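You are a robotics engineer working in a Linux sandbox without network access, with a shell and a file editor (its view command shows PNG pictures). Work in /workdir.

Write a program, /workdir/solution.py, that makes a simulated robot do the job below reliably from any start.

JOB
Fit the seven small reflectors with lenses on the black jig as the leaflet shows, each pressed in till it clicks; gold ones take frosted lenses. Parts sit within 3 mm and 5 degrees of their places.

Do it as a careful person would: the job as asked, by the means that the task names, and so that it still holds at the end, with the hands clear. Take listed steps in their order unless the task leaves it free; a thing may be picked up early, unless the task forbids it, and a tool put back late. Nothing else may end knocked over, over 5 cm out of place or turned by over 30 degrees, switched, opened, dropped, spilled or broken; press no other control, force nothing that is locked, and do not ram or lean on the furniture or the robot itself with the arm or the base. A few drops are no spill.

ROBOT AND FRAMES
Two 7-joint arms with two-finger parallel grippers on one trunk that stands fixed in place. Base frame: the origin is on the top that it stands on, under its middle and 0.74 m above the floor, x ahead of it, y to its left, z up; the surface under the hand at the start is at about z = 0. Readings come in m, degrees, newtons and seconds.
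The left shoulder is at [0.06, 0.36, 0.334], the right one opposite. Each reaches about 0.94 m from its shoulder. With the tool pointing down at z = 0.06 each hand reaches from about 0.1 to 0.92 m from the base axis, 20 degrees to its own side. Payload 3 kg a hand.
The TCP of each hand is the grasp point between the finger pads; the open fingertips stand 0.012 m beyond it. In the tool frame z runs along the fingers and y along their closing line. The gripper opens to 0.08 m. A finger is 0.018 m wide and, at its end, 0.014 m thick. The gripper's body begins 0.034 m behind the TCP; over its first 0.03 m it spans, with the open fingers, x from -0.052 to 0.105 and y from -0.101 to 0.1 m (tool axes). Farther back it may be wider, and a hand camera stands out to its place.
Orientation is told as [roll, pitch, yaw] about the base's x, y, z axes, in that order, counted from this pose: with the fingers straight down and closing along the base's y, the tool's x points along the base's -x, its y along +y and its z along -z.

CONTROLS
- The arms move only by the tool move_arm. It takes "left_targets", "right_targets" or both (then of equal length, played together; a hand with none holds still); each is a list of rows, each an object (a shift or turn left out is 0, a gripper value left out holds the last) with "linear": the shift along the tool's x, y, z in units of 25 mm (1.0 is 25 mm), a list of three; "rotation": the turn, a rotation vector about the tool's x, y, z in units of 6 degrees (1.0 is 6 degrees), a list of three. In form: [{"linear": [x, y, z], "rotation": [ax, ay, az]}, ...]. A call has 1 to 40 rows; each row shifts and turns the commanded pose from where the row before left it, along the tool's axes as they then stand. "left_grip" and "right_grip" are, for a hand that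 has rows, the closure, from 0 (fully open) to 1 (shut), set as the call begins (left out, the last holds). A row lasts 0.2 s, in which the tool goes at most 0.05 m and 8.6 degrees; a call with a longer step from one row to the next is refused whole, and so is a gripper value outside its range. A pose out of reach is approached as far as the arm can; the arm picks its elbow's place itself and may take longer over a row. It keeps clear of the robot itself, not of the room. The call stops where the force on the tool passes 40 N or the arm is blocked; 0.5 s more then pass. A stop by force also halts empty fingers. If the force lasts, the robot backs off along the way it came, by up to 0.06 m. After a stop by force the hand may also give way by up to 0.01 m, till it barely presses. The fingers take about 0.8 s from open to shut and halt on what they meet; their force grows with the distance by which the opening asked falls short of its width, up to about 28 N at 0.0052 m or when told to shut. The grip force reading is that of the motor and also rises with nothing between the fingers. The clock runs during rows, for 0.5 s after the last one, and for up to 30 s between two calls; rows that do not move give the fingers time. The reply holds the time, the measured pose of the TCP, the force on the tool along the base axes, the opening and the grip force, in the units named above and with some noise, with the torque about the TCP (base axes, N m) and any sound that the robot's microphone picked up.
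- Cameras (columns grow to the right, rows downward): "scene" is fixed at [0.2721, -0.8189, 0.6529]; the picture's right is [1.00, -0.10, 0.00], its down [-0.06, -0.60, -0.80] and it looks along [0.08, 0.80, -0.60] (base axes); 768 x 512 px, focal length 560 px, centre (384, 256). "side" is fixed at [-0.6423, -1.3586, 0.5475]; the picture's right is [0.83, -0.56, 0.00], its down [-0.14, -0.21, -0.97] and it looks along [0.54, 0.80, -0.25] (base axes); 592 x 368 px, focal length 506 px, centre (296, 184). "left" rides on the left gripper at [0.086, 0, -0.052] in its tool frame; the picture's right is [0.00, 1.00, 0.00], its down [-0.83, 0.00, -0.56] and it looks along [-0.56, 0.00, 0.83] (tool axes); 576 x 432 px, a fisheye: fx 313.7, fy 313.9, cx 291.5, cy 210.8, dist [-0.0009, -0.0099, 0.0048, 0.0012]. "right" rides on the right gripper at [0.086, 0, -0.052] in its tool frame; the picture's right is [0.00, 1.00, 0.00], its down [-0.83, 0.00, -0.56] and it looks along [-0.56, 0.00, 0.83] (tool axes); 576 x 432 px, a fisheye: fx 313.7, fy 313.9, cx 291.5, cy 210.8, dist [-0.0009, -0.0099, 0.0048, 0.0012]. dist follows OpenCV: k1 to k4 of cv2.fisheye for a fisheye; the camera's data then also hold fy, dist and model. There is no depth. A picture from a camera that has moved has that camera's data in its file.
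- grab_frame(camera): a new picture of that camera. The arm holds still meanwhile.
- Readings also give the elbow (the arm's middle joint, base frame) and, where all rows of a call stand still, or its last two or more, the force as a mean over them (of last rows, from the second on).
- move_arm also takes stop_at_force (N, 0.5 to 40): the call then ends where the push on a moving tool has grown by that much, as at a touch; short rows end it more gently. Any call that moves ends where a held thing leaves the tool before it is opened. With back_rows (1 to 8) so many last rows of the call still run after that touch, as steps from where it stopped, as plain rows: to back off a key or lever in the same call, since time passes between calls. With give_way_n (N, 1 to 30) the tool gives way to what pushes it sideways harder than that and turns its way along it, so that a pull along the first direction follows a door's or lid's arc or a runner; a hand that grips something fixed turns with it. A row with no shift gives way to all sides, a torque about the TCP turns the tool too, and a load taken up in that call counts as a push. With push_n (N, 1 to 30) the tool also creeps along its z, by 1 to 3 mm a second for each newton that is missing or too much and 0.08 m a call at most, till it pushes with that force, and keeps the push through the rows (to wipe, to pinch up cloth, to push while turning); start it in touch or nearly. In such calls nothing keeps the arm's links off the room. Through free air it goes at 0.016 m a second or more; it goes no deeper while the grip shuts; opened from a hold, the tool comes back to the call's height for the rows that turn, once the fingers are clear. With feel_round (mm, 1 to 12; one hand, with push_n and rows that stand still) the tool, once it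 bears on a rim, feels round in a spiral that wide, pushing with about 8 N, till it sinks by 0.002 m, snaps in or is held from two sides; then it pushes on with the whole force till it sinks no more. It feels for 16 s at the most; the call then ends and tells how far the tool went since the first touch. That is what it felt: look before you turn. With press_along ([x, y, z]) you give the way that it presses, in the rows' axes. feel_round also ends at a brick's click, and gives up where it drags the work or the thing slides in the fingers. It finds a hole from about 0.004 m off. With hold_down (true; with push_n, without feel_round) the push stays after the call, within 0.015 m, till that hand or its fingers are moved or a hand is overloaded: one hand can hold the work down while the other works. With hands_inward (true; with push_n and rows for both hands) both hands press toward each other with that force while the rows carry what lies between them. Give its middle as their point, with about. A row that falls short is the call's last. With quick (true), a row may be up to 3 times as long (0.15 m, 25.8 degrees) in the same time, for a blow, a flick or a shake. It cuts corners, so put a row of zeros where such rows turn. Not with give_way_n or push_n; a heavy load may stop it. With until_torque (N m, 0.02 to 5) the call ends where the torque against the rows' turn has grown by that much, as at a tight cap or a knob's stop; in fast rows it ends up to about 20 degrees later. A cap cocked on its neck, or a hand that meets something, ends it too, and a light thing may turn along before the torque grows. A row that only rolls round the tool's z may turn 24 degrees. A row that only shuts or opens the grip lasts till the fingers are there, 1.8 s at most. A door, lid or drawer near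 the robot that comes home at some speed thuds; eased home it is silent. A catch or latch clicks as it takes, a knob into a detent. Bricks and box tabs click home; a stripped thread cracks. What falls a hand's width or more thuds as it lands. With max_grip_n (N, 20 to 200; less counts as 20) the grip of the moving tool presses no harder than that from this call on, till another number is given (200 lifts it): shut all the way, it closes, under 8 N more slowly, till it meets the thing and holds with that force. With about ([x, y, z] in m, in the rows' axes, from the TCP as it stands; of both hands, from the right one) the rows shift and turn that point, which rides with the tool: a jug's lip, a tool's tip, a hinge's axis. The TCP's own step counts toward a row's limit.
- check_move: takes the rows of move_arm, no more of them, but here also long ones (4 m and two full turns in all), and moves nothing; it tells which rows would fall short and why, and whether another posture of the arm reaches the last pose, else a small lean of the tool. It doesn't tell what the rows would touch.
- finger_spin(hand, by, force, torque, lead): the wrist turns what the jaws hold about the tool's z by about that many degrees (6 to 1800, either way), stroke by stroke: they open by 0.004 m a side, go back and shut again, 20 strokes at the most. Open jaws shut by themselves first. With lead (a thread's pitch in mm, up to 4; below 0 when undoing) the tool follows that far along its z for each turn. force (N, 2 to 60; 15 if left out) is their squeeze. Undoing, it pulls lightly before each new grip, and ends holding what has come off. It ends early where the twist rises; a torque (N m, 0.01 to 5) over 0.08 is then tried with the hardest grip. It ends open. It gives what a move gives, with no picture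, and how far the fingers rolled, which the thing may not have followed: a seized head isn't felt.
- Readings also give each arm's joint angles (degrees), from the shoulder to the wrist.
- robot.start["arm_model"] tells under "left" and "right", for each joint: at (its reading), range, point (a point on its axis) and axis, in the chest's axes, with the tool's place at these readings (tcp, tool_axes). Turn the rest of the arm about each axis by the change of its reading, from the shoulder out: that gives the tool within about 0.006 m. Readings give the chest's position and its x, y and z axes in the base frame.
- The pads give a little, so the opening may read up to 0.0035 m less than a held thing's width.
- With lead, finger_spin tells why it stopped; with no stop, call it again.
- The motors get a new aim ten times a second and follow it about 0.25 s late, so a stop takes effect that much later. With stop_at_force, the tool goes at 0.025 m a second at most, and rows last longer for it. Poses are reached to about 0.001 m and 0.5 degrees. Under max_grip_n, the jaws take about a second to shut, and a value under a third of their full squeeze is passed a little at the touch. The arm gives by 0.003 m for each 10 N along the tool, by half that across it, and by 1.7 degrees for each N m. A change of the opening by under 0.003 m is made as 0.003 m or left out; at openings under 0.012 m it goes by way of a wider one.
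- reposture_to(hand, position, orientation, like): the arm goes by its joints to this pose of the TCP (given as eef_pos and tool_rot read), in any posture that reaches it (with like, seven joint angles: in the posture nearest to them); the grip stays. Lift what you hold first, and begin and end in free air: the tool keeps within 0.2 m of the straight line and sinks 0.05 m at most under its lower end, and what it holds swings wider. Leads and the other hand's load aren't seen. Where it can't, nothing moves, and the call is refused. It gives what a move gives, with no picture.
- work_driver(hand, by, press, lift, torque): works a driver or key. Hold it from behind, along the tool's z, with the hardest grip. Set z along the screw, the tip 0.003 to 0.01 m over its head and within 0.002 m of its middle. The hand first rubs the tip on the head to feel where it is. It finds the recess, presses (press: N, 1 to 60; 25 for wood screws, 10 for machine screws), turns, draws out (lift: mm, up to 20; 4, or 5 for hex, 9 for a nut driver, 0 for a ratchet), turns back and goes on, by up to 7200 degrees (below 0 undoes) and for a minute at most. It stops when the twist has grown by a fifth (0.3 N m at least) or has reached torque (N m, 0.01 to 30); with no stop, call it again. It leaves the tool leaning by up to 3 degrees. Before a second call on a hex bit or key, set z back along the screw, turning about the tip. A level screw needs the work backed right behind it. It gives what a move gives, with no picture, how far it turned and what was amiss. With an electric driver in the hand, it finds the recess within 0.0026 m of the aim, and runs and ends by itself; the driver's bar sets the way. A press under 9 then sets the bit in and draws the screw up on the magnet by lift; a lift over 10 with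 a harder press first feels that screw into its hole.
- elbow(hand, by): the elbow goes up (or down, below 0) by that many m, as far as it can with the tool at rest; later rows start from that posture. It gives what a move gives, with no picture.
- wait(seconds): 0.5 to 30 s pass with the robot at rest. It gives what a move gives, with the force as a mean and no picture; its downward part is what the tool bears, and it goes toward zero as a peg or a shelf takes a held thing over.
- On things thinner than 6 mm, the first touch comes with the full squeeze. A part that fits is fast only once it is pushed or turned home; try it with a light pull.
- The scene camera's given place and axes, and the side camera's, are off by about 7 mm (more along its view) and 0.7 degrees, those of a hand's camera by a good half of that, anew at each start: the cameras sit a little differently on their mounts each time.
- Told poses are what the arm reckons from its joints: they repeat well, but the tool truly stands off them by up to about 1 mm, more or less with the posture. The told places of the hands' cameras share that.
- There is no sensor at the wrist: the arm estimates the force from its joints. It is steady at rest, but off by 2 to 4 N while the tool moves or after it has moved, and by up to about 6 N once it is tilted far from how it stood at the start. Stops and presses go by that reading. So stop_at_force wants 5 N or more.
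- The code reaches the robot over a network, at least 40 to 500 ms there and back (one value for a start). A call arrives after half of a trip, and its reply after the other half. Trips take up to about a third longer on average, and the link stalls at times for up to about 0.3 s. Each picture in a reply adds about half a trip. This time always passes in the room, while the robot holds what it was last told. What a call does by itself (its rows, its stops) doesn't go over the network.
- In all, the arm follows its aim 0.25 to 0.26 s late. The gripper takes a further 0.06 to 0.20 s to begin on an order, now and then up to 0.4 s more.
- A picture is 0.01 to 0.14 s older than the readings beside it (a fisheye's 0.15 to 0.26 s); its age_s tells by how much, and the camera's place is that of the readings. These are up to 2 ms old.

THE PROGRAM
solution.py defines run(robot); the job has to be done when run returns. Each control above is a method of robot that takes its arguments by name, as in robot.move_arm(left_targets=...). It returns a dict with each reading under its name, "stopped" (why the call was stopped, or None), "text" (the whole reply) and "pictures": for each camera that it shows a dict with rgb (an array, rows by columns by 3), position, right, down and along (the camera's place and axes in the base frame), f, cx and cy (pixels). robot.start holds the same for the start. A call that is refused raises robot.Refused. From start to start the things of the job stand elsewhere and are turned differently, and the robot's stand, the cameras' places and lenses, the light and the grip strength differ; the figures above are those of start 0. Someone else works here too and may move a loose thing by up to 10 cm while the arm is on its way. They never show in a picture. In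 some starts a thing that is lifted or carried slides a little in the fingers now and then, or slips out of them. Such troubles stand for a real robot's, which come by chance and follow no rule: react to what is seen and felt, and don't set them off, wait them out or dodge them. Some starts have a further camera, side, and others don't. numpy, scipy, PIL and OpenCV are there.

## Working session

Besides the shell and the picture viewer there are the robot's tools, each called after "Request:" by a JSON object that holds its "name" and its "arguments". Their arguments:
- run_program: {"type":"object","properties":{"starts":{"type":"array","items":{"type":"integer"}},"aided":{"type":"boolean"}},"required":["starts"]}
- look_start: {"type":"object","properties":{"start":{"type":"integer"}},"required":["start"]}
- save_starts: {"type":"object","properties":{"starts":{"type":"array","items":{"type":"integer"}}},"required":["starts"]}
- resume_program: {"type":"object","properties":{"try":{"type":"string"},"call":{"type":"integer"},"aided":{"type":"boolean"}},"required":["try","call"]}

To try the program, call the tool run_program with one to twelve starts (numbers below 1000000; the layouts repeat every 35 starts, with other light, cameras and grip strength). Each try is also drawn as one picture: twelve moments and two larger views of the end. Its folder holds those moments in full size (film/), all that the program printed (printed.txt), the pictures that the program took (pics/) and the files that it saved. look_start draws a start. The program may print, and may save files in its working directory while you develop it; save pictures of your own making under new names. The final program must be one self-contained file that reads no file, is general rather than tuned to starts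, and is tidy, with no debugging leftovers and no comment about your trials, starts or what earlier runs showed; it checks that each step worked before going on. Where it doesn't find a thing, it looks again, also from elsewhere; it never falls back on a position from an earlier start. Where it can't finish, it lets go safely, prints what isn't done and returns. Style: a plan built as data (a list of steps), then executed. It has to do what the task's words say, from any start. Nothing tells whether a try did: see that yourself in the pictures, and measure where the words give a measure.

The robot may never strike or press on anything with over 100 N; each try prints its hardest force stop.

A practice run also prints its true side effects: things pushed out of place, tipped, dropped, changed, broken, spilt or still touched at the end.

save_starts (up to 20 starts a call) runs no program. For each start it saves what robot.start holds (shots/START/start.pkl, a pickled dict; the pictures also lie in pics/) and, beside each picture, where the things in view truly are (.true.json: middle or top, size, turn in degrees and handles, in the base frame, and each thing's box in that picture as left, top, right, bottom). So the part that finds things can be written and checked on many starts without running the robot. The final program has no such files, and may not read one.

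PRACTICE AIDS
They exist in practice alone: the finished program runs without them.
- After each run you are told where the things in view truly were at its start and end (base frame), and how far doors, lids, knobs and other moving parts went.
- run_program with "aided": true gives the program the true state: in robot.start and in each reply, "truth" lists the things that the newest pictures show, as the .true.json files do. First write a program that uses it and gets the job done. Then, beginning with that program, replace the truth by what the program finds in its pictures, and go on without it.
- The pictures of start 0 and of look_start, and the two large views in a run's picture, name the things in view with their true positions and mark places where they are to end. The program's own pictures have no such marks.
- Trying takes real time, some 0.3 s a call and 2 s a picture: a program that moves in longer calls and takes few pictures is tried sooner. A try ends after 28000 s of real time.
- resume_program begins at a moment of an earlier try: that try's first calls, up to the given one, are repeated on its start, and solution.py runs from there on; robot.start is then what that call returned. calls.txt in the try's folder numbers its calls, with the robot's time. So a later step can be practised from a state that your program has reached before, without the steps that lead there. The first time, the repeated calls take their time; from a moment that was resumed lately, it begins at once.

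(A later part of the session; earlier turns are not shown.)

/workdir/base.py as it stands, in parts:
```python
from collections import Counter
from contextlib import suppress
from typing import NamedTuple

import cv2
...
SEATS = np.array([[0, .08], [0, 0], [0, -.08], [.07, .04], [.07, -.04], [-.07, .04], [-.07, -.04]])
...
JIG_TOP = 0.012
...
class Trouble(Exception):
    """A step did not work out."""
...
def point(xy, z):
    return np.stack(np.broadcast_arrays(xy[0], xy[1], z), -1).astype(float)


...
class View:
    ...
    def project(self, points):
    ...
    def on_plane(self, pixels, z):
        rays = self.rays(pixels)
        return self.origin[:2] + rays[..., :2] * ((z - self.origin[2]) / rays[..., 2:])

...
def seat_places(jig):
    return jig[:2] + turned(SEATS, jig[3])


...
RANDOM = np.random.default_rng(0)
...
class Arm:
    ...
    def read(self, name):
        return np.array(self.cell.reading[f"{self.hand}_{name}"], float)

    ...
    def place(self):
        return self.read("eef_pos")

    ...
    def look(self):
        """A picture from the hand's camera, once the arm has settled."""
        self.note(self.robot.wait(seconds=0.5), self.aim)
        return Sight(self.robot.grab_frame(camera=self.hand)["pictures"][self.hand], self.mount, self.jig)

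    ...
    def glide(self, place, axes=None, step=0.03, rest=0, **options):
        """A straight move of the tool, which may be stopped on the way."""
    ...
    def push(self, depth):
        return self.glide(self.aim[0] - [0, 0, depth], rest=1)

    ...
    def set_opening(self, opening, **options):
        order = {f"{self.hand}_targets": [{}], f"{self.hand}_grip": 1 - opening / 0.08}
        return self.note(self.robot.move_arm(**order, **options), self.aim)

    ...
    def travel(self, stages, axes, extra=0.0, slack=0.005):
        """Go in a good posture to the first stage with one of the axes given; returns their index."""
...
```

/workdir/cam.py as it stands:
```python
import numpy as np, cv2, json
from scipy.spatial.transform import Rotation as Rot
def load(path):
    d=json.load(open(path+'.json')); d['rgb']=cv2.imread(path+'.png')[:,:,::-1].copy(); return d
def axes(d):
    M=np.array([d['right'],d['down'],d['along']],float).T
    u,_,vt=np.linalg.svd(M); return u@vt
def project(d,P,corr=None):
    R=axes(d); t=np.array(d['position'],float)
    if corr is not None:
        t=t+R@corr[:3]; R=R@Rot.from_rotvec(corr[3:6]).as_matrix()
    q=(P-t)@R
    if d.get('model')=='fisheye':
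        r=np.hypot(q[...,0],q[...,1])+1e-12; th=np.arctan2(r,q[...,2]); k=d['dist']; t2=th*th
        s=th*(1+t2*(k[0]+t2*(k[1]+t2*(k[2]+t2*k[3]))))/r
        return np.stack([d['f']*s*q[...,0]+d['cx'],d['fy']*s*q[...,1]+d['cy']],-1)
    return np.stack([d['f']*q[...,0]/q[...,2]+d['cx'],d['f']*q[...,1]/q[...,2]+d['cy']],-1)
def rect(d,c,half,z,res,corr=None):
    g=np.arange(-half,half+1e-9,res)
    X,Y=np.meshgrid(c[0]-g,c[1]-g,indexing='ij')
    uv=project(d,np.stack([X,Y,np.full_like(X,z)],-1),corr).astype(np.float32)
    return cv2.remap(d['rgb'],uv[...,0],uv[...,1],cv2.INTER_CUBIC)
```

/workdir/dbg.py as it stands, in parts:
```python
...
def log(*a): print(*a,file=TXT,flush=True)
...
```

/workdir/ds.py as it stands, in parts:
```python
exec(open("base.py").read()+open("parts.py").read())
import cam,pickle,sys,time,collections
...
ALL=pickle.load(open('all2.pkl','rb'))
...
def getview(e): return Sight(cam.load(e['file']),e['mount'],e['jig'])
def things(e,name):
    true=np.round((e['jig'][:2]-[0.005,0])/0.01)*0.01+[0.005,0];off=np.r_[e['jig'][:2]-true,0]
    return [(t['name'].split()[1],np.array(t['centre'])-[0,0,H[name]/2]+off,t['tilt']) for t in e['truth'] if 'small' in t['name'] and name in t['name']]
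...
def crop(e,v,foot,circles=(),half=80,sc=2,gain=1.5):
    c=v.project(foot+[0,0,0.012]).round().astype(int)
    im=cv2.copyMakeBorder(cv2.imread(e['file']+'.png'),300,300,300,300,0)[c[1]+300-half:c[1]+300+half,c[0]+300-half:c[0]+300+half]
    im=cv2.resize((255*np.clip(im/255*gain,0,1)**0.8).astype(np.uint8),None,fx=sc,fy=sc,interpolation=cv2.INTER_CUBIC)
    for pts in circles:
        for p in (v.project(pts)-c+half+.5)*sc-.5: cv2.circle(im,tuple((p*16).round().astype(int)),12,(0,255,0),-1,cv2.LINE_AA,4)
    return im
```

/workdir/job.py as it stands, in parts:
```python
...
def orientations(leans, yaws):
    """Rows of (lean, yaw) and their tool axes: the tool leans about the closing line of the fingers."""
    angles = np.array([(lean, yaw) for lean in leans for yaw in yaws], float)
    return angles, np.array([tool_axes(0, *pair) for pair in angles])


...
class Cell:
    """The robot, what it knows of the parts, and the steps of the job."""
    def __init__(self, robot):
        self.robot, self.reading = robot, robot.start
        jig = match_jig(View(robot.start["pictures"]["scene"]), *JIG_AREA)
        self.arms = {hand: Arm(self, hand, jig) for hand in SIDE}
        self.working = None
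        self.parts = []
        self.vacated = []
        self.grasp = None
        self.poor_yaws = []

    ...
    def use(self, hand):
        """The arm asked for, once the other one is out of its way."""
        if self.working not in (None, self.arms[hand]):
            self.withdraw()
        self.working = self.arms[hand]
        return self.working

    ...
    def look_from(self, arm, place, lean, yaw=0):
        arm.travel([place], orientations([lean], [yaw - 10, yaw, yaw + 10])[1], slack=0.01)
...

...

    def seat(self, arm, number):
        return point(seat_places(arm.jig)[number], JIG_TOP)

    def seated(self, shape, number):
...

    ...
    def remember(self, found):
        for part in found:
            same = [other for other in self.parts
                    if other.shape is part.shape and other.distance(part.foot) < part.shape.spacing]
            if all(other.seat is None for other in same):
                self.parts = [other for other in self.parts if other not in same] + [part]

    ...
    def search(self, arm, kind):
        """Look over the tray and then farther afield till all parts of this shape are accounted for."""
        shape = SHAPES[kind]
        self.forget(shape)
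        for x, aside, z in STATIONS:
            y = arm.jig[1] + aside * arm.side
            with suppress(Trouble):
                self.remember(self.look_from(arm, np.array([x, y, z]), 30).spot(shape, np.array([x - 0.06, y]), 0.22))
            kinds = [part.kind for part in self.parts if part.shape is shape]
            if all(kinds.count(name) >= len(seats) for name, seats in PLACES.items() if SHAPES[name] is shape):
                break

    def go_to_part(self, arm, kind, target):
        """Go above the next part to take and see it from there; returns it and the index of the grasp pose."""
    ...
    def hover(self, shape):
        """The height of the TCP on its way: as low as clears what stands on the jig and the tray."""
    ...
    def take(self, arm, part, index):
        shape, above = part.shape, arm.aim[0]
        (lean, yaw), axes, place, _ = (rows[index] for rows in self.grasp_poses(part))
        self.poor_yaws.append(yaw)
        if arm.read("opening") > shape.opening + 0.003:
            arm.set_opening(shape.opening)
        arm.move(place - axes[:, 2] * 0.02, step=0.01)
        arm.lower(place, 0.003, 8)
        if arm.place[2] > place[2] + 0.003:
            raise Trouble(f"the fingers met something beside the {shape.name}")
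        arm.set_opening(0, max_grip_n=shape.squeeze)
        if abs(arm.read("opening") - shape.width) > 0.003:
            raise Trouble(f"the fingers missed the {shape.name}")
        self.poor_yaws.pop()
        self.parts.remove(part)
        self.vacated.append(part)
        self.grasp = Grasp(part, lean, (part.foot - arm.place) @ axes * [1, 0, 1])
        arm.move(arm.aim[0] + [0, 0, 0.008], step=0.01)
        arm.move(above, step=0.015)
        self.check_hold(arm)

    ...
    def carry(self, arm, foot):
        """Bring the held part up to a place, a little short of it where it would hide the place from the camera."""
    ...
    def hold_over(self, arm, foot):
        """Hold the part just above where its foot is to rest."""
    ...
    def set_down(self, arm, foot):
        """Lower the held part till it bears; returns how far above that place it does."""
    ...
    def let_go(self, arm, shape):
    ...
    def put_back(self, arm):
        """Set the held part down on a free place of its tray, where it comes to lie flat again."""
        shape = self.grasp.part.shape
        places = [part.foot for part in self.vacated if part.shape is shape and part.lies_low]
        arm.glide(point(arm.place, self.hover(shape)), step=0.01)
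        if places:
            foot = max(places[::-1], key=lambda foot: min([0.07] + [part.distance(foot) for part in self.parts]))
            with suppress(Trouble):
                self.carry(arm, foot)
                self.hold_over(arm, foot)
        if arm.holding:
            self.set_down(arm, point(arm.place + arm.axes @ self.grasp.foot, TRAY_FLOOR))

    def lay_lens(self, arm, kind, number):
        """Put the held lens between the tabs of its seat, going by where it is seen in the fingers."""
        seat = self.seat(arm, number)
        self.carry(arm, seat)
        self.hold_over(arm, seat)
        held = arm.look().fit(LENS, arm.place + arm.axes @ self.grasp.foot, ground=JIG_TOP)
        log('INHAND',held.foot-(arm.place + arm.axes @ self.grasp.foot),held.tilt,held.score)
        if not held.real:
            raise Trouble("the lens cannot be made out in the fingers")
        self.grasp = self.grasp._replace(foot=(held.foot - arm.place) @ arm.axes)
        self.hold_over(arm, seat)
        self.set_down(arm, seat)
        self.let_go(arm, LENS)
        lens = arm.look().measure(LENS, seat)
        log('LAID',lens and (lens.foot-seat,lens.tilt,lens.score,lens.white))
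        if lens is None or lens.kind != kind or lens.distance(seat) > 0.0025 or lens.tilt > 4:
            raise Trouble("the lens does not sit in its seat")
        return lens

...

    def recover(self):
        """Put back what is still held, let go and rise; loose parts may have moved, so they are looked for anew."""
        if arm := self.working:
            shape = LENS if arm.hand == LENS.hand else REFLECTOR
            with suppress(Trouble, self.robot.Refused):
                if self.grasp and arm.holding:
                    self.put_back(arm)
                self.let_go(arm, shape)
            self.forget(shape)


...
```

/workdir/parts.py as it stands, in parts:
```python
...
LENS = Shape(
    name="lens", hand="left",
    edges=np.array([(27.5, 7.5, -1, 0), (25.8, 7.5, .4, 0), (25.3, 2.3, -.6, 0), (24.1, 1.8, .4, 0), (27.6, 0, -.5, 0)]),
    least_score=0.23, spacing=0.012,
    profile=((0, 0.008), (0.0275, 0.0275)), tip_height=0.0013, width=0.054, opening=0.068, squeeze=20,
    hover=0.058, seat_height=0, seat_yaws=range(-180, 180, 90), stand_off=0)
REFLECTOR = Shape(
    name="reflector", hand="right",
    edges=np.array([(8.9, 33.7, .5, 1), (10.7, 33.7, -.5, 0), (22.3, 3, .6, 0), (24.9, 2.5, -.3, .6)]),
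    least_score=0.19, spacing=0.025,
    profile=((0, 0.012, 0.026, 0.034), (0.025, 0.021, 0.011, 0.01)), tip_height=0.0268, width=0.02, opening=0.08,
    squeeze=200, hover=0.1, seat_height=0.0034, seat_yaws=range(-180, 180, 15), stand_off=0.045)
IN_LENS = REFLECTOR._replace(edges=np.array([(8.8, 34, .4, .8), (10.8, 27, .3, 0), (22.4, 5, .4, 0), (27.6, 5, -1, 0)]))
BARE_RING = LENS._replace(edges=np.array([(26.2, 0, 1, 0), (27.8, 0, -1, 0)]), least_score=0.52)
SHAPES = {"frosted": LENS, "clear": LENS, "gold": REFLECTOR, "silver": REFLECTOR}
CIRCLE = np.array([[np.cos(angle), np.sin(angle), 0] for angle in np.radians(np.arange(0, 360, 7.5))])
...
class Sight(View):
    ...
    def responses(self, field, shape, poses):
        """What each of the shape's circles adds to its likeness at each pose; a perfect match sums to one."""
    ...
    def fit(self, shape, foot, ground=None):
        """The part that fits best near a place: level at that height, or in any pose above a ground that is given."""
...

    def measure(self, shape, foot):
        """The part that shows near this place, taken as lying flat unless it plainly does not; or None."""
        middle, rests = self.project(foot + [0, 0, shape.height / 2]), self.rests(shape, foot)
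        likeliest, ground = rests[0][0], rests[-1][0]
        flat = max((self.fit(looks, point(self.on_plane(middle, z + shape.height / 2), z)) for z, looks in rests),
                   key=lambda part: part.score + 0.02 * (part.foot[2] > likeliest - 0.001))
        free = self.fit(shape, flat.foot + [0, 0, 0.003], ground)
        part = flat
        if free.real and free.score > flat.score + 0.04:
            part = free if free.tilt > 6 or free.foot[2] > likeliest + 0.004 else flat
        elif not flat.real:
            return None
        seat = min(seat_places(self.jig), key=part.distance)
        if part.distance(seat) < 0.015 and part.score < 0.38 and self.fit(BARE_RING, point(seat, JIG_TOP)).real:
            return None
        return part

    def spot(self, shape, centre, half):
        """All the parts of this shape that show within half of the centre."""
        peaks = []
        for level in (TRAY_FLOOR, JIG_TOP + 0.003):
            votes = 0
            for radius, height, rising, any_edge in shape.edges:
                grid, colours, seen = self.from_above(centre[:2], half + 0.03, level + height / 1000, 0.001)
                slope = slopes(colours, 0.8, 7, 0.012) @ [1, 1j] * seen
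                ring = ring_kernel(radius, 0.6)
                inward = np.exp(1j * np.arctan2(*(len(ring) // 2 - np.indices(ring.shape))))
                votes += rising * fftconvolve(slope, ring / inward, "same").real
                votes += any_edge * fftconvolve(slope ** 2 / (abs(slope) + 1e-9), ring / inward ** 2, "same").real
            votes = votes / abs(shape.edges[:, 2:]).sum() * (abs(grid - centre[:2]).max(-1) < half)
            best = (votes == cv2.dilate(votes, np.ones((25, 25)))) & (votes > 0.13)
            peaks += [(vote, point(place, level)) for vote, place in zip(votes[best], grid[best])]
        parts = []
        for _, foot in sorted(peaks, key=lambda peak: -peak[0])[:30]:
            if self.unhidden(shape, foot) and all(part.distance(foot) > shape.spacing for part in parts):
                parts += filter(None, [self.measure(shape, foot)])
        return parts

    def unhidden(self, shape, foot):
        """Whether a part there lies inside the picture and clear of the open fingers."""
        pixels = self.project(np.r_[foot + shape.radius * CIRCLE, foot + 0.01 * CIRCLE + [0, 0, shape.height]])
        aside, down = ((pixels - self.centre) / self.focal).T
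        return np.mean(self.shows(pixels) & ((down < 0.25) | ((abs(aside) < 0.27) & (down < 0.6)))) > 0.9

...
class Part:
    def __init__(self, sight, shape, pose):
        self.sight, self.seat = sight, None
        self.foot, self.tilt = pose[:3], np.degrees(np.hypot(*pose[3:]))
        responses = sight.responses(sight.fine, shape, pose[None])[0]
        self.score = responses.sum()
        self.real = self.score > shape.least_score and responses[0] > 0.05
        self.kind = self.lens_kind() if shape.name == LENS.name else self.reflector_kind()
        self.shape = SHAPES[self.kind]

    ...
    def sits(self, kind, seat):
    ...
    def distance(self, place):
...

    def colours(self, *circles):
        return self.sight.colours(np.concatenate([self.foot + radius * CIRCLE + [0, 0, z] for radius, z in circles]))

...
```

```bash
cd /workdir && python - <<'EOF'
p=open('parts.py').read()
p=p.replace('''    edges=np.array([(8.9, 33.7, .5, 1), (10.7, 33.7, -.5, 0), (22.3, 3, .6, 0), (24.9, 2.5, -.3, .6)]),
    least_score=0.19,''','''    edges=np.array([(8.8, 34, .6, .8), (10.8, 33.5, -.4, 0), (22.4, 3.5, .6, 0), (25.2, 4, -.5, .5)]),
    least_score=0.28,''')
old=p[p.index("    def measure(self"):p.index("    def spot(self")]
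p=p.replace(old,'''    def measure(self, shape, foot):
        """The part that shows near this place, taken as lying flat unless it plainly does not; or None."""
        middle, rests = self.project(foot + [0, 0, shape.height / 2]), self.rests(shape, foot)
        likeliest, ground = rests[0][0], rests[-1][0]
        flat = max((self.fit(looks, point(self.on_plane(middle, z + shape.height / 2), z)) for z, looks in rests),
                   key=lambda part: part.score + 0.03 * (part.foot[2] > likeliest - 0.001))
        free = self.fit(shape, flat.foot + [0, 0, 0.003], ground)
        better = free.real and free.score > flat.score + 0.04
        part = free if better and (free.tilt > 6 or free.foot[2] > likeliest + 0.004) else flat
        if (flat.real or better) and not (shape is LENS and self.only_a_ring(part)):
            return part
        return None

    def only_a_ring(self, lens):
        """Whether this is rather the ring printed on an empty seat."""
        seat = point(min(seat_places(self.jig), key=lens.distance), JIG_TOP)
        return lens.distance(seat) < 0.015 and lens.score < 0.38 and self.fit(BARE_RING, seat).real

''')
open('parts.py','w').write(p)
EOF
time OMP_NUM_THREADS=1 python e12.py
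```

```text
('before', 'clear') 94 94 xy rms 0.56 max 1.3 >2: 0| z -0.0..-0.0 askew 0 | score [0.33 0.34 0.42 0.51] | wrong kind 0
('before', 'frosted') 72 72 xy rms 0.51 max 1.0 >2: 0| z -0.0..-0.0 askew 0 | score [0.31 0.34 0.38 0.46] | wrong kind 0
('ghost', 'clear') 9 156 xy rms 2.61 max 4.3 >2: 4| z 3.0..12.9 askew 9 | score [0.27 0.28 0.29 0.3 ] | wrong kind 9
('ghost', 'frosted') 0 16
('inspect', 'gold') 131 153 xy rms 0.68 max 1.4 >2: 0| z 1.0..1.0 askew 0 | score [0.34 0.36 0.39 0.44] | wrong kind 0
('inspect', 'silver') 204 204 xy rms 0.69 max 1.5 >2: 0| z 1.0..1.0 askew 0 | score [0.47 0.5  0.56 0.62] | wrong kind 0
('laid', 'clear') 80 80 xy rms 0.63 max 1.6 >2: 0| z -0.0..-0.0 askew 0 | score [0.3  0.35 0.42 0.57] | wrong kind 0
('laid', 'frosted') 60 60 xy rms 0.56 max 1.2 >2: 0| z -0.0..-0.0 askew 0 | score [0.35 0.4  0.45 0.5 ] | wrong kind 0
('pressed', 'gold') 54 57 xy rms 0.70 max 1.5 >2: 0| z 1.0..1.0 askew 0 | score [0.35 0.36 0.42 0.48] | wrong kind 0
('pressed', 'silver') 76 76 xy rms 0.88 max 2.7 >2: 1| z 1.0..5.4 askew 2 | score [0.35 0.4  0.48 0.59] | wrong kind 0
('take', 'clear') 82 82 xy rms 0.68 max 1.6 >2: 0| z -0.0..0.0 askew 0 | score [0.45 0.47 0.55 0.62] | wrong kind 0
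('take', 'frosted') 60 60 xy rms 0.63 max 1.3 >2: 0| z 0.0..0.0 askew 0 | score [0.33 0.35 0.44 0.5 ] | wrong kind 0
('take', 'gold') 59 59 xy rms 0.57 max 1.5 >2: 0| z -0.0..0.0 askew 0 | score [0.34 0.41 0.5  0.64] | wrong kind 0
('take', 'silver') 80 80 xy rms 0.63 max 1.7 >2: 0| z -4.0..0.0 askew 3 | score [0.38 0.4  0.55 0.72] | wrong kind 0
real	1m25.572s
user	2m33.960s
sys	0m7.367s
```

```bash
cd /workdir && python - <<'EOF'
p=open('parts.py').read()
p=p.replace('''(8.8, 34, .6, .8), (10.8, 33.5, -.4, 0), (22.4, 3.5, .6, 0), (25.2, 4, -.5, .5)''','''(8.9, 33.7, .5, 1), (10.7, 33.7, -.5, 0), (22.3, 3, .6, 0), (24.9, 2.5, -.3, .6)''')
open('parts.py','w').write(p)
EOF
cat > e14.py <<'EOF'
from ds import *
from multiprocessing import Pool
T={'now':IN_LENS.edges,
 'a':np.array([(27.6,4.5,-.6,0),(8.8,33.3,.3,.8),(10.8,26.3,.4,0),(22.2,5.5,.5,0)]),
 'b':np.array([(27.6,4.5,-.5,0),(8.8,33.3,.3,.8),(10.8,26.3,.4,0),(22.2,5.5,.5,0),(9.6,24.3,0,.4),(16,9,-.3,0)]),
 'c':np.array([(27.6,4.5,-.5,0),(8.8,33.3,.3,1),(10.8,26.3,.4,0),(22.2,5.5,.5,0),(8.8,27.3,-.3,.3)]),
 'd':np.array([(27.6,4.5,-.6,0),(8.8,33.3,.2,1),(10.8,26.3,.4,0),(22.2,5.5,.5,0),(9.2,26,-.2,.4),(10.8,33,-.3,0)])}
def one(e):
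    if e['hand']!='right' or not e['tag'].startswith(('press','look_from<insp')) or e['held'] is not None: return []
    v=getview(e);out=[];R=things(e,'reflector')
    for t in things(e,'lens'):
        if not 0.01<t[1][2]<0.0135 or not v.unhidden(REFLECTOR,t[1]): continue
        r=[r for r in R if np.linalg.norm(t[1][:2]-r[1][:2])<0.01]
        if e['tag'][0]=='l' and RANDOM.random()<0.5: continue
        for k,ed in T.items():
            f=v.fit(REFLECTOR._replace(edges=ed),point(t[1],0.015))
            out.append(((k,r[0][0] if r else 'none'),np.r_[f.distance(t[1])*1000,f.score]))
    return out
G=collections.defaultdict(list)
for k,r in sum(Pool(2).map(one,ALL,8),[]): G[k].append(r)
P=lambda x,q=[0,1,5,50,95,99,100]:np.percentile(x,q).round(2)
for k in sorted(G):
    r=np.array(G[k]);print(k,len(r),'err',P(r[:,0],[50,99,100]),'score',P(r[:,1]))
EOF
time OMP_NUM_THREADS=1 python e14.py
```

```text
('a', 'gold') 288 err [0.48 1.31 1.41] score [0.3  0.3  0.32 0.4  0.51 0.54 0.55]
('a', 'none') 182 err [0.87 5.93 6.76] score [0.06 0.07 0.08 0.14 0.21 0.24 0.24]
('a', 'silver') 218 err [0.52 1.16 1.22] score [0.32 0.36 0.4  0.51 0.57 0.61 0.62]
('b', 'gold') 288 err [0.47 1.32 1.39] score [0.29 0.3  0.31 0.37 0.44 0.46 0.48]
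('b', 'none') 182 err [1.01 6.8  7.07] score [0.05 0.05 0.07 0.12 0.17 0.18 0.19]
('b', 'silver') 218 err [0.53 1.24 1.51] score [0.3  0.33 0.36 0.44 0.51 0.52 0.53]
('c', 'gold') 288 err [0.48 1.29 1.42] score [0.31 0.34 0.35 0.4  0.47 0.49 0.5 ]
('c', 'none') 182 err [1.1  5.79 8.76] score [0.04 0.05 0.07 0.11 0.17 0.18 0.19]
('c', 'silver') 218 err [0.54 1.23 1.41] score [0.28 0.34 0.36 0.44 0.51 0.55 0.55]
('d', 'gold') 288 err [0.47 1.3  1.46] score [0.32 0.34 0.35 0.4  0.46 0.48 0.49]
('d', 'none') 182 err [0.86 5.95 6.79] score [0.05 0.06 0.08 0.12 0.16 0.17 0.19]
('d', 'silver') 218 err [0.51 1.12 1.16] score [0.27 0.31 0.34 0.42 0.48 0.51 0.51]
('now', 'gold') 288 err [0.65 1.95 2.4 ] score [0.33 0.35 0.36 0.44 0.53 0.55 0.56]
('now', 'none') 182 err [0.72 6.84 7.08] score [0.07 0.09 0.1  0.18 0.27 0.29 0.29]
('now', 'silver') 218 err [0.69 1.71 1.81] score [0.33 0.39 0.42 0.53 0.6  0.62 0.63]
real	0m43.932s
user	1m21.342s
sys	0m1.101s
```

```bash
cd /workdir && python - <<'EOF'
p=open('parts.py').read()
i=p.index("IN_LENS = ");j=p.index("BARE_RING = ")
p=p[:i]+'''IN_LENS = REFLECTOR._replace(least_score=0.25, edges=np.array([
    (8.8, 33.3, .3, 1), (8.8, 27.3, -.3, .3), (10.8, 26.3, .4, 0), (22.2, 5.5, .5, 0), (27.6, 4.5, -.5, 0)]))
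'''+p[j:]
p=p.replace('''        self.real = self.score > shape.least_score and responses[0] > 0.05
''','''        self.first=responses[0]
        self.real = self.score > shape.least_score
''')
open('parts.py','w').write(p)
EOF
cat > e15.py <<'EOF'
"""spot(): recall and false finds"""
from ds import *
from multiprocessing import Pool
def one(e):
    tag=e['tag']
    if not tag.startswith(('look_from<search','go_to_part','look_from<inspect')): return []
    if tag[0]=='g' and e['n']%3 or tag.endswith('inspect') and e['n']%3: return []
    if e['run']=='026_start58' and e['n']>120: return []
    shape=LENS if e['hand']=='left' else REFLECTOR
    v=getview(e);out=[]
    if tag[0]=='g': c,half=e['place']+e['axes'][:,2]*(0.03-e['place'][2])/e['axes'][2,2],0.12
    else: c,half=e['place']-[0.06,0,0],0.22
    T=things(e,shape.name);found=v.spot(shape,c,half)
    for t in T:
        if v.unhidden(shape,t[1]) and abs(t[1]-c)[:2].max()<half-0.005:
            p=[p for p in found if p.distance(t[1])<0.008]
            out.append((shape.name,'hit' if p and p[0].kind==t[0] else 'wrong' if p else 'miss',t[1][2]>0.008,e['run'],e['n'],t[1],p[0].score if p else 0,p[0].first if p else 0))
    for p in found:
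        if all(p.distance(t[1])>0.008 for t in T): out.append((shape.name,'false',p.foot[2]>0.011,e['run'],e['n'],p.foot,p.score,p.first))
    return out
R=sum(Pool(2).map(one,ALL,4),[])
pickle.dump(R,open('v/e15.pkl','wb'))
for k,n in sorted(collections.Counter(r[:3] for r in R).items()):
    s=np.array([r[6:] for r in R if r[:3]==k]);print(k,n,np.percentile(s[:,0],[0,5,50,100]).round(2),np.percentile(s[:,1],[0,5,50,100]).round(2))
EOF
time OMP_NUM_THREADS=1 python e15.py
```

```text
('lens', 'false', np.True_) 13 [0.08 0.17 0.23 0.27] [0.06 0.07 0.1  0.2 ]
('lens', 'hit', np.False_) 235 [0.31 0.36 0.4  0.61] [0.16 0.2  0.26 0.32]
('lens', 'hit', np.True_) 134 [0.23 0.24 0.32 0.49] [0.07 0.12 0.23 0.28]
('lens', 'miss', np.True_) 21 [0. 0. 0. 0.] [0. 0. 0. 0.]
('reflector', 'false', np.False_) 6 [0.13 0.13 0.14 0.18] [0.12 0.12 0.12 0.16]
('reflector', 'hit', np.False_) 397 [0.32 0.38 0.49 0.68] [0.17 0.23 0.29 0.37]
('reflector', 'hit', np.True_) 119 [0.33 0.36 0.44 0.51] [0.05 0.07 0.26 0.33]
real	3m51.943s
user	6m55.251s
sys	0m13.523s
```

```bash
cd /workdir && python - <<'EOF'
import pickle,numpy as np
np.set_printoptions(precision=3,suppress=True)
R=pickle.load(open('v/e15.pkl','rb'))
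for r in R:
    if r[1] in('miss','false'): print(r[0],r[1],r[3][4:],r[4],r[5],round(r[6],2),end=' | ')
EOF
cat > e16.py <<'EOF'
from ds import *
R=[r for r in pickle.load(open('v/e15.pkl','rb')) if r[1] in('miss','false')]
E={(e['run'],e['n']):e for e in ALL};ims=[]
for r in R:
    e=E[r[3],r[4]];v=getview(e);im=crop(e,v,r[5],[r[5]+CIRCLE[::4]*0.0275],half=60,sc=1.3)
    cv2.putText(im,f'{r[0][:3]} {r[1]} {r[4]}',(2,12),0,.45,(0,255,255));ims.append(im)
ims+=[ims[0]*0]*(-len(ims)%8)
cv2.imwrite('v/a.png',np.vstack([np.hstack(ims[i:i+8]) for i in range(0,len(ims),8)]))
EOF
python e16.py
```

```text
lens false start36 10 [0.355 0.268 0.021] 0.23 | lens false start36 12 [0.355 0.268 0.021] 0.23 | reflector false start44 33 [ 0.299 -0.356  0.004] 0.13 | reflector false start44 48 [ 0.38  -0.346  0.004] 0.16 | lens false start39 10 [0.355 0.269 0.021] 0.23 | lens false start41 10 [0.355 0.065 0.012] 0.23 | lens false start41 18 [ 0.353 -0.011  0.012] 0.08 | reflector false start42 48 [ 0.289 -0.25   0.004] 0.14 | lens false start50 10 [0.355 0.166 0.012] 0.23 | lens false start51 10 [0.355 0.068 0.022] 0.23 | lens false start53 10 [0.354 0.118 0.022] 0.24 | reflector false start53 33 [ 0.377 -0.348  0.004] 0.13 | reflector false start55 42 [ 0.35  -0.38   0.004] 0.13 | lens false start58 27 [ 0.238 -0.107  0.012] 0.26 | lens miss start58 39 [ 0.233 -0.112  0.012] 0 | lens false start58 39 [ 0.238 -0.029  0.012] 0.27 | lens false start58 39 [ 0.24  -0.106  0.02 ] 0.24 | lens miss start58 55 [ 0.374 -0.031  0.012] 0 | lens miss start58 55 [ 0.234 -0.111  0.012] 0 | lens miss start58 60 [ 0.234 -0.111  0.012] 0 | lens false start58 60 [ 0.238 -0.029  0.012] 0.27 | lens miss start58 65 [ 0.374 -0.031  0.012] 0 | lens miss start58 65 [ 0.234 -0.111  0.012] 0 | lens false start58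 65 [ 0.238 -0.029  0.012] 0.26 | lens miss start58 70 [ 0.234 -0.111  0.012] 0 | lens miss start58 75 [ 0.374 -0.031  0.012] 0 | lens miss start58 75 [ 0.234 -0.111  0.012] 0 | lens miss start58 80 [ 0.374 -0.031  0.012] 0 | lens miss start58 80 [ 0.234 -0.111  0.012] 0 | lens miss start58 85 [ 0.374 -0.031  0.012] 0 | lens miss start58 85 [ 0.234 -0.111  0.012] 0 | lens miss start58 90 [ 0.374 -0.031  0.012] 0 | lens miss start58 90 [ 0.234 -0.111  0.012] 0 | lens miss start58 95 [ 0.374 -0.031  0.012] 0 | lens miss start58 95 [ 0.234 -0.111  0.012] 0 | lens miss start58 100 [ 0.234 -0.111  0.012] 0 | lens miss start58 106 [ 0.374 -0.031  0.012] 0 | lens miss start58 111 [ 0.234 -0.111  0.012] 0 | lens miss start58 116 [ 0.234 -0.111  0.012] 0 | reflector false start59 42 [ 0.356 -0.361  0.004] 0.18 | 
```

View /workdir/v/a.png

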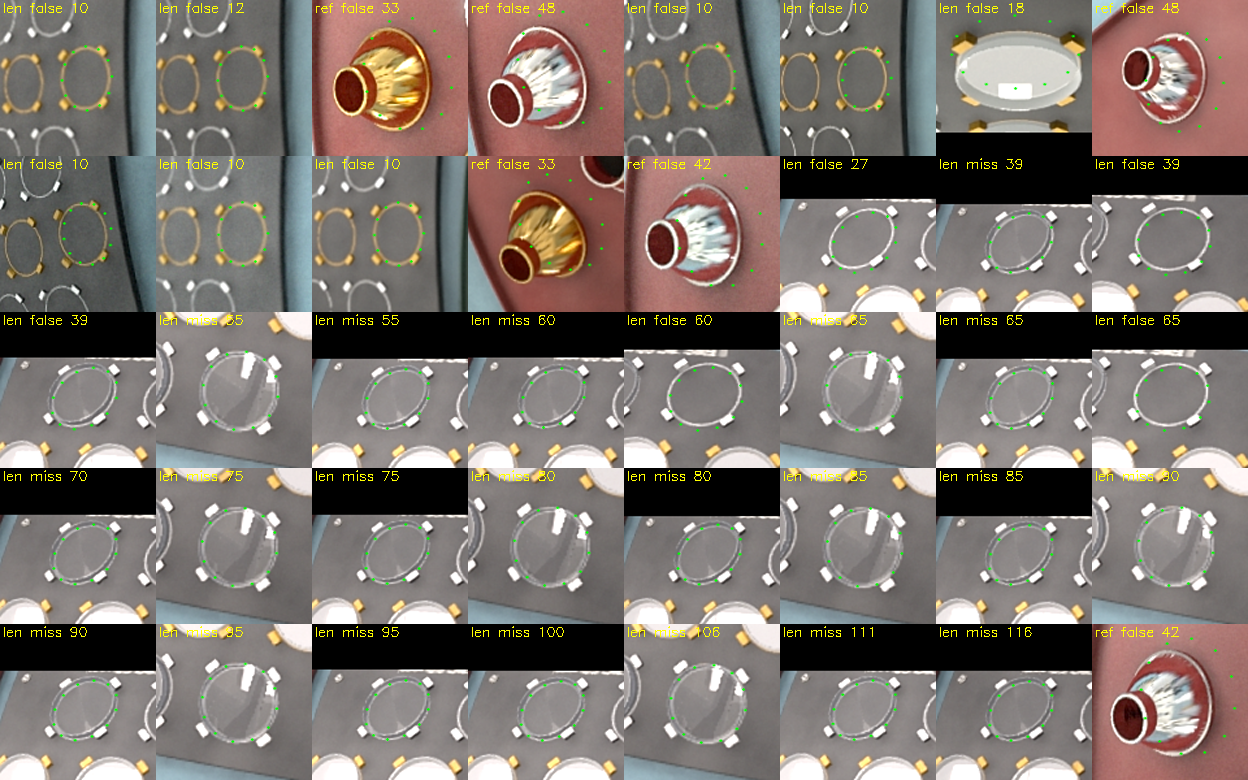

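```bash
cd /workdir && cat > e16.py <<'EOF'
from ds import *
R=[r for r in pickle.load(open('v/e15.pkl','rb')) if r[1]=='false' and r[0]=='lens']
E={(e['run'],e['n']):e for e in ALL}
for r in R:
    e=E[r[3],r[4]];v=getview(e);s=point(min(seat_places(e['jig']),key=lambda s:np.linalg.norm(s-r[5][:2])),JIG_TOP)
    print(round(r[6],2),round(v.fit(BARE_RING,s).score,2),round(np.linalg.norm(v.origin-s),2),end=' | ')
R=pickle.load(open('v/e9.pkl','rb'));print()
for kind in('empty','clear','frosted'):
    r=np.array([(max(x[5],x[6]),x[10]) for x in R if x[3]==kind]);r=r[r[:,0]>0.23]
    print(kind,len(r),np.percentile(r[:,1]-r[:,0],[0,1,5,50,95,99,100]).round(2))
EOF
python e16.py
```

```text
0.23 0.39 0.38 | 0.23 0.38 0.38 | 0.23 0.36 0.38 | 0.23 0.45 0.38 | 0.08 0.27 0.19 | 0.23 0.45 0.39 | 0.23 0.37 0.39 | 0.24 0.38 0.39 | 0.26 0.48 0.35 | 0.27 0.52 0.32 | 0.24 0.35 0.35 | 0.27 0.52 0.32 | 0.26 0.52 0.32 | 
empty 144 [0.27 0.27 0.31 0.43 0.54 0.57 0.57]
clear 286 [-0.36 -0.31 -0.26 -0.11  0.02  0.07  0.11]
frosted 225 [-0.36 -0.34 -0.31 -0.2  -0.07 -0.04 -0.02]
```

```bash
cd /workdir && python - <<'EOF'
p=open('parts.py').read()
p=p.replace('''        self.first=responses[0]
        self.real = self.score > shape.least_score
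''','''        self.first=responses[0]
        self.real = self.score > shape.least_score and responses[0] > 0.04
''')
p=p.replace("(27.8, 0, -1, 0)]), least_score=0.52)","(27.8, 0, -1, 0)]))")
p=p.replace('''        return lens.distance(seat) < 0.015 and lens.score < 0.38 and self.fit(BARE_RING, seat).real
''','''        return lens.distance(seat) < 0.015 and lens.score < min(0.34, self.fit(BARE_RING, seat).score - 0.1)
''')
p=p.replace('''        part = free if better and (free.tilt > 6 or free.foot[2] > likeliest + 0.004) else flat
''','''        apart = free.tilt > 6 or free.foot[2] > likeliest + 0.004 or free.distance(flat.foot) > 0.004
        part = free if better and apart else flat
''')
old=p[p.index("        parts = []\n        for _, foot in sorted(peaks"):p.index("    def unhidden(")]
p=p.replace(old,'''        parts = []
        for _, foot in sorted(peaks, key=lambda peak: -peak[0])[:30]:
            if self.unhidden(shape, foot) and not any(other.overlaps(foot) for other in parts):
                part = self.measure(shape, foot)
                if part and not any(other.overlaps(part.foot) for other in parts):
                    parts.append(part)
        return parts

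''')
p=p.replace('''    def colours(self, *circles):''','''    def overlaps(self, place):
        """Whether a part of this shape at that place would have to be this very one."""
        return self.distance(place) < self.shape.spacing

    def colours(self, *circles):''')
open('parts.py','w').write(p)

s=open('job.py').read()
s=s.replace('''            same = [other for other in self.parts
                    if other.shape is part.shape and other.distance(part.foot) < part.shape.spacing]
''','''            same = [other for other in self.parts if other.shape is part.shape and other.overlaps(part.foot)]
''')
i=s.index("    def lay_lens(");j=s.index("    def recover(")
s=s[:i]+'''    def lay_lens(self, arm, seat):
        """Put the held lens between the tabs of its seat, going by where it is seen in the fingers."""
        self.carry(arm, seat)
        self.hold_over(arm, seat)
        held = arm.look().fit(LENS, arm.place + arm.axes @ self.grasp.foot, ground=JIG_TOP)
        log('INHAND',held.foot-(arm.place + arm.axes @ self.grasp.foot),held.tilt,held.score)
        if not held.real:
            raise Trouble("the lens cannot be made out in the fingers")
        self.grasp = self.grasp._replace(foot=(held.foot - arm.place) @ arm.axes)
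        self.hold_over(arm, seat)
        early = self.set_down(arm, seat)
        log('LENSEARLY',round(early*1000,1))
        if early > 0.004:
            raise Trouble("the lens met something on its seat")

    def press_in(self, arm, seat, lens):
        """Put the held reflector into the lens on its seat, and push harder step by step till it clicks."""
        if not self.grasp.part.lies_low:
            raise Trouble("the reflector may hang askew in the fingers")
        self.carry(arm, seat)
        seen = arm.look().measure(LENS, lens.foot)
        if not (seen and seen.sits(lens.kind, lens.foot)):
            self.parts.remove(lens)
            raise Trouble("the lens is no longer in its seat")
        foot = point(seen.foot, seat[2])
        self.hold_over(arm, foot)
        arm.clicked = False
        early = self.set_down(arm, foot)
        log('EARLY',round(early*1000,1))
        if early > 0.0022 and not arm.clicked:
            raise Trouble("the reflector met the rim of its lens")
        touching = arm.aim[0]
        for _ in range(12):
            if arm.clicked or arm.read("contact_force")[2] > 33 or arm.push(0.0015)["stopped"]:
                break
        arm.glide(point(touching, arm.place[2] + 0.001))
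        if not arm.clicked:
            raise Trouble("the reflector did not click")

    def bring(self, arm, kind, number):
        """Take a part of this kind and put it in its seat, unless it is a lens that already lies there."""
        shape = SHAPES[kind]
        seat = self.seat(arm, shape, number)
        part, index = self.go_to_part(arm, kind, seat)
        if shape is LENS and part.sits(kind, seat):
            self.parts.remove(part)
        else:
            self.take(arm, part, index)
            if part.kind != kind:
                raise Trouble(f"a {part.kind} {shape.name} lay in the way")
            if shape is LENS:
                self.lay_lens(arm, seat)
            else:
                self.press_in(arm, seat, self.seated(LENS, number))
        part.foot, part.seat = seat, number
        self.parts.append(part)
        self.let_go(arm, shape)

    def confirm(self, arm, part, sight):
        """See that a part sits in its seat, from elsewhere too if this picture does not show it."""
        seat = self.seat(arm, part.shape, part.seat)
        others = (self.look_from(arm, point(seat, 0.12), 10, yaw) for yaw in (-60, 60))
        for sight in chain([sight], others):
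            seen = sight.measure(part.shape, seat)
            log('CONFIRM',part.kind,seen and (seen.foot-seat,round(seen.tilt),round(seen.score,2),seen.sits(part.kind,seat)))
            if seen and seen.sits(part.kind, seat):
                return
        if part.shape is LENS:
            self.parts.remove(part)
        raise Trouble(f"the {part.kind} {part.shape.name} is not seen in its seat")

    # The steps

    def fit(self, kind, number):
        """Bring a part of this kind to its seat, and see that it sits there."""
        shape = SHAPES[kind]
        if shape is REFLECTOR and not self.seated(LENS, number):
            raise Trouble("there is no lens on its seat")
        arm = self.use(shape.hand)
        if not self.seated(shape, number):
            self.bring(arm, kind, number)
        self.confirm(arm, self.seated(shape, number), arm.look())
        self.poor_yaws = []

    def inspect(self):
        """See that what has been fitted is all still there."""
        arm = self.use(REFLECTOR.hand)
        sight = self.look_from(arm, point(arm.jig, 0.2) + [0.05, 0, 0], 20)
        for part in filter(None, (self.seated(REFLECTOR, number) for number in range(len(SEATS)))):
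            self.confirm(arm, part, sight)

'''+s[j:]
s=s.replace('''    def seat(self, arm, number):
        return point(seat_places(arm.jig)[number], JIG_TOP)
''','''    def seat(self, arm, shape, number):
        return point(seat_places(arm.jig)[number], JIG_TOP + shape.seat_height)
''')
s=s.replace("        self.vacated = []\n","        self.vacated = {LENS.name: [], REFLECTOR.name: []}\n")
s=s.replace('''        self.vacated.append(part)
''','''        if part.lies_low:
            self.vacated[shape.name].append(part.foot)
''')
s=s.replace('''        places = [part.foot for part in self.vacated if part.shape is shape and part.lies_low]
        arm.glide(point(arm.place, self.hover(shape)), step=0.01)
        if places:
            foot = max(places[::-1], key''','''        arm.glide(point(arm.place, self.hover(shape)), step=0.01)
        if places := self.vacated[shape.name][::-1]:
            foot = max(places, key''')
s=s.replace('''self.remember(self.look_from(arm, np.array([x, y, z]), 30).spot(shape, np.array([x - 0.06, y]), 0.22))''',
'''sight = self.look_from(arm, np.array([x, y, z]), 30, RANDOM.uniform(-15, 15))
                self.remember(sight.spot(shape, np.array([x - 0.06, y]), 0.22))''')
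open('job.py','w').write(s)
b=open('base.py').read()
b=b.replace("from contextlib import suppress\n","from contextlib import suppress\nfrom itertools import chain\n")
open('base.py','w').write(b)
EOF
sed -n '/^    def forget/,/^    # Choosing/p' job.py
```

```text
    def forget(self, shape):
        self.parts = [part for part in self.parts if part.shape is not shape or part.seat is not None]

    def search(self, arm, kind):
        """Look over the tray and then farther afield till all parts of this shape are accounted for."""
        shape = SHAPES[kind]
        self.forget(shape)
        for x, aside, z in STATIONS:
            y = arm.jig[1] + aside * arm.side
            with suppress(Trouble):
                sight = self.look_from(arm, np.array([x, y, z]), 30, RANDOM.uniform(-15, 15))
                self.remember(sight.spot(shape, np.array([x - 0.06, y]), 0.22))
            kinds = [part.kind for part in self.parts if part.shape is shape]
            if all(kinds.count(name) >= len(seats) for name, seats in PLACES.items() if SHAPES[name] is shape):
                break

    def go_to_part(self, arm, kind, target):
        """Go above the next part to take and see it from there; returns it and the index of the grasp pose."""
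        for _ in range(ATTEMPTS):
            if not self.wanted(kind, target):
                self.search(arm, kind)
            if not self.wanted(kind, target):
                break
            part = self.wanted(kind, target)[0]
            self.parts.remove(part)
            index = self.approach(arm, part, target)
            self.remember(arm.look().spot(part.shape, part.foot, 0.12))
            for seen in self.wanted(kind, target):
                if seen.distance(part.foot) < 0.01 and np.isfinite(self.grasp_poses(seen)[3][index]):
                    return seen, index
            log('AGAIN',kind,part.foot)
            self.poor_yaws.append(arm.read("tool_rot")[2])
        raise Trouble(f"no {kind} {SHAPES[kind].name} is to be found")

    # Choosing poses
```

```bash
cd /workdir && cat > inj.py <<'EOF'

FR=np.random.default_rng()
DROPS={'lens':set(FR.choice(8,3,replace=False)),'reflector':set(FR.choice(8,2,replace=False))}
COUNT=Counter()
_carry=Cell.carry
def _drop(self,arm,foot):
    name=self.grasp.part.shape.name
    if foot[2]>0.01:
        COUNT[name]+=1
        if COUNT[name]-1 in DROPS[name]:
            share=FR.uniform(0.15,1)
            place=point(arm.place+share*(foot-arm.place),self.hover(self.grasp.part.shape))
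            try:
                arm.travel([place],orientations([self.grasp.lean],range(-180,180,15))[1])
            except Trouble: pass
            arm.set_opening(0.08)
            arm.look()
            raise Trouble('injected drop at %s'%np.round(arm.place-point(arm.jig,0),3))
    return _carry(self,arm,foot)
Cell.carry=_drop
EOF
cat base.py parts.py dbg.py job.py inj.py > solution.py && python -c "
import ast;ast.parse(open('/workdir/solution.py').read())"
```

```text
(no output)
```

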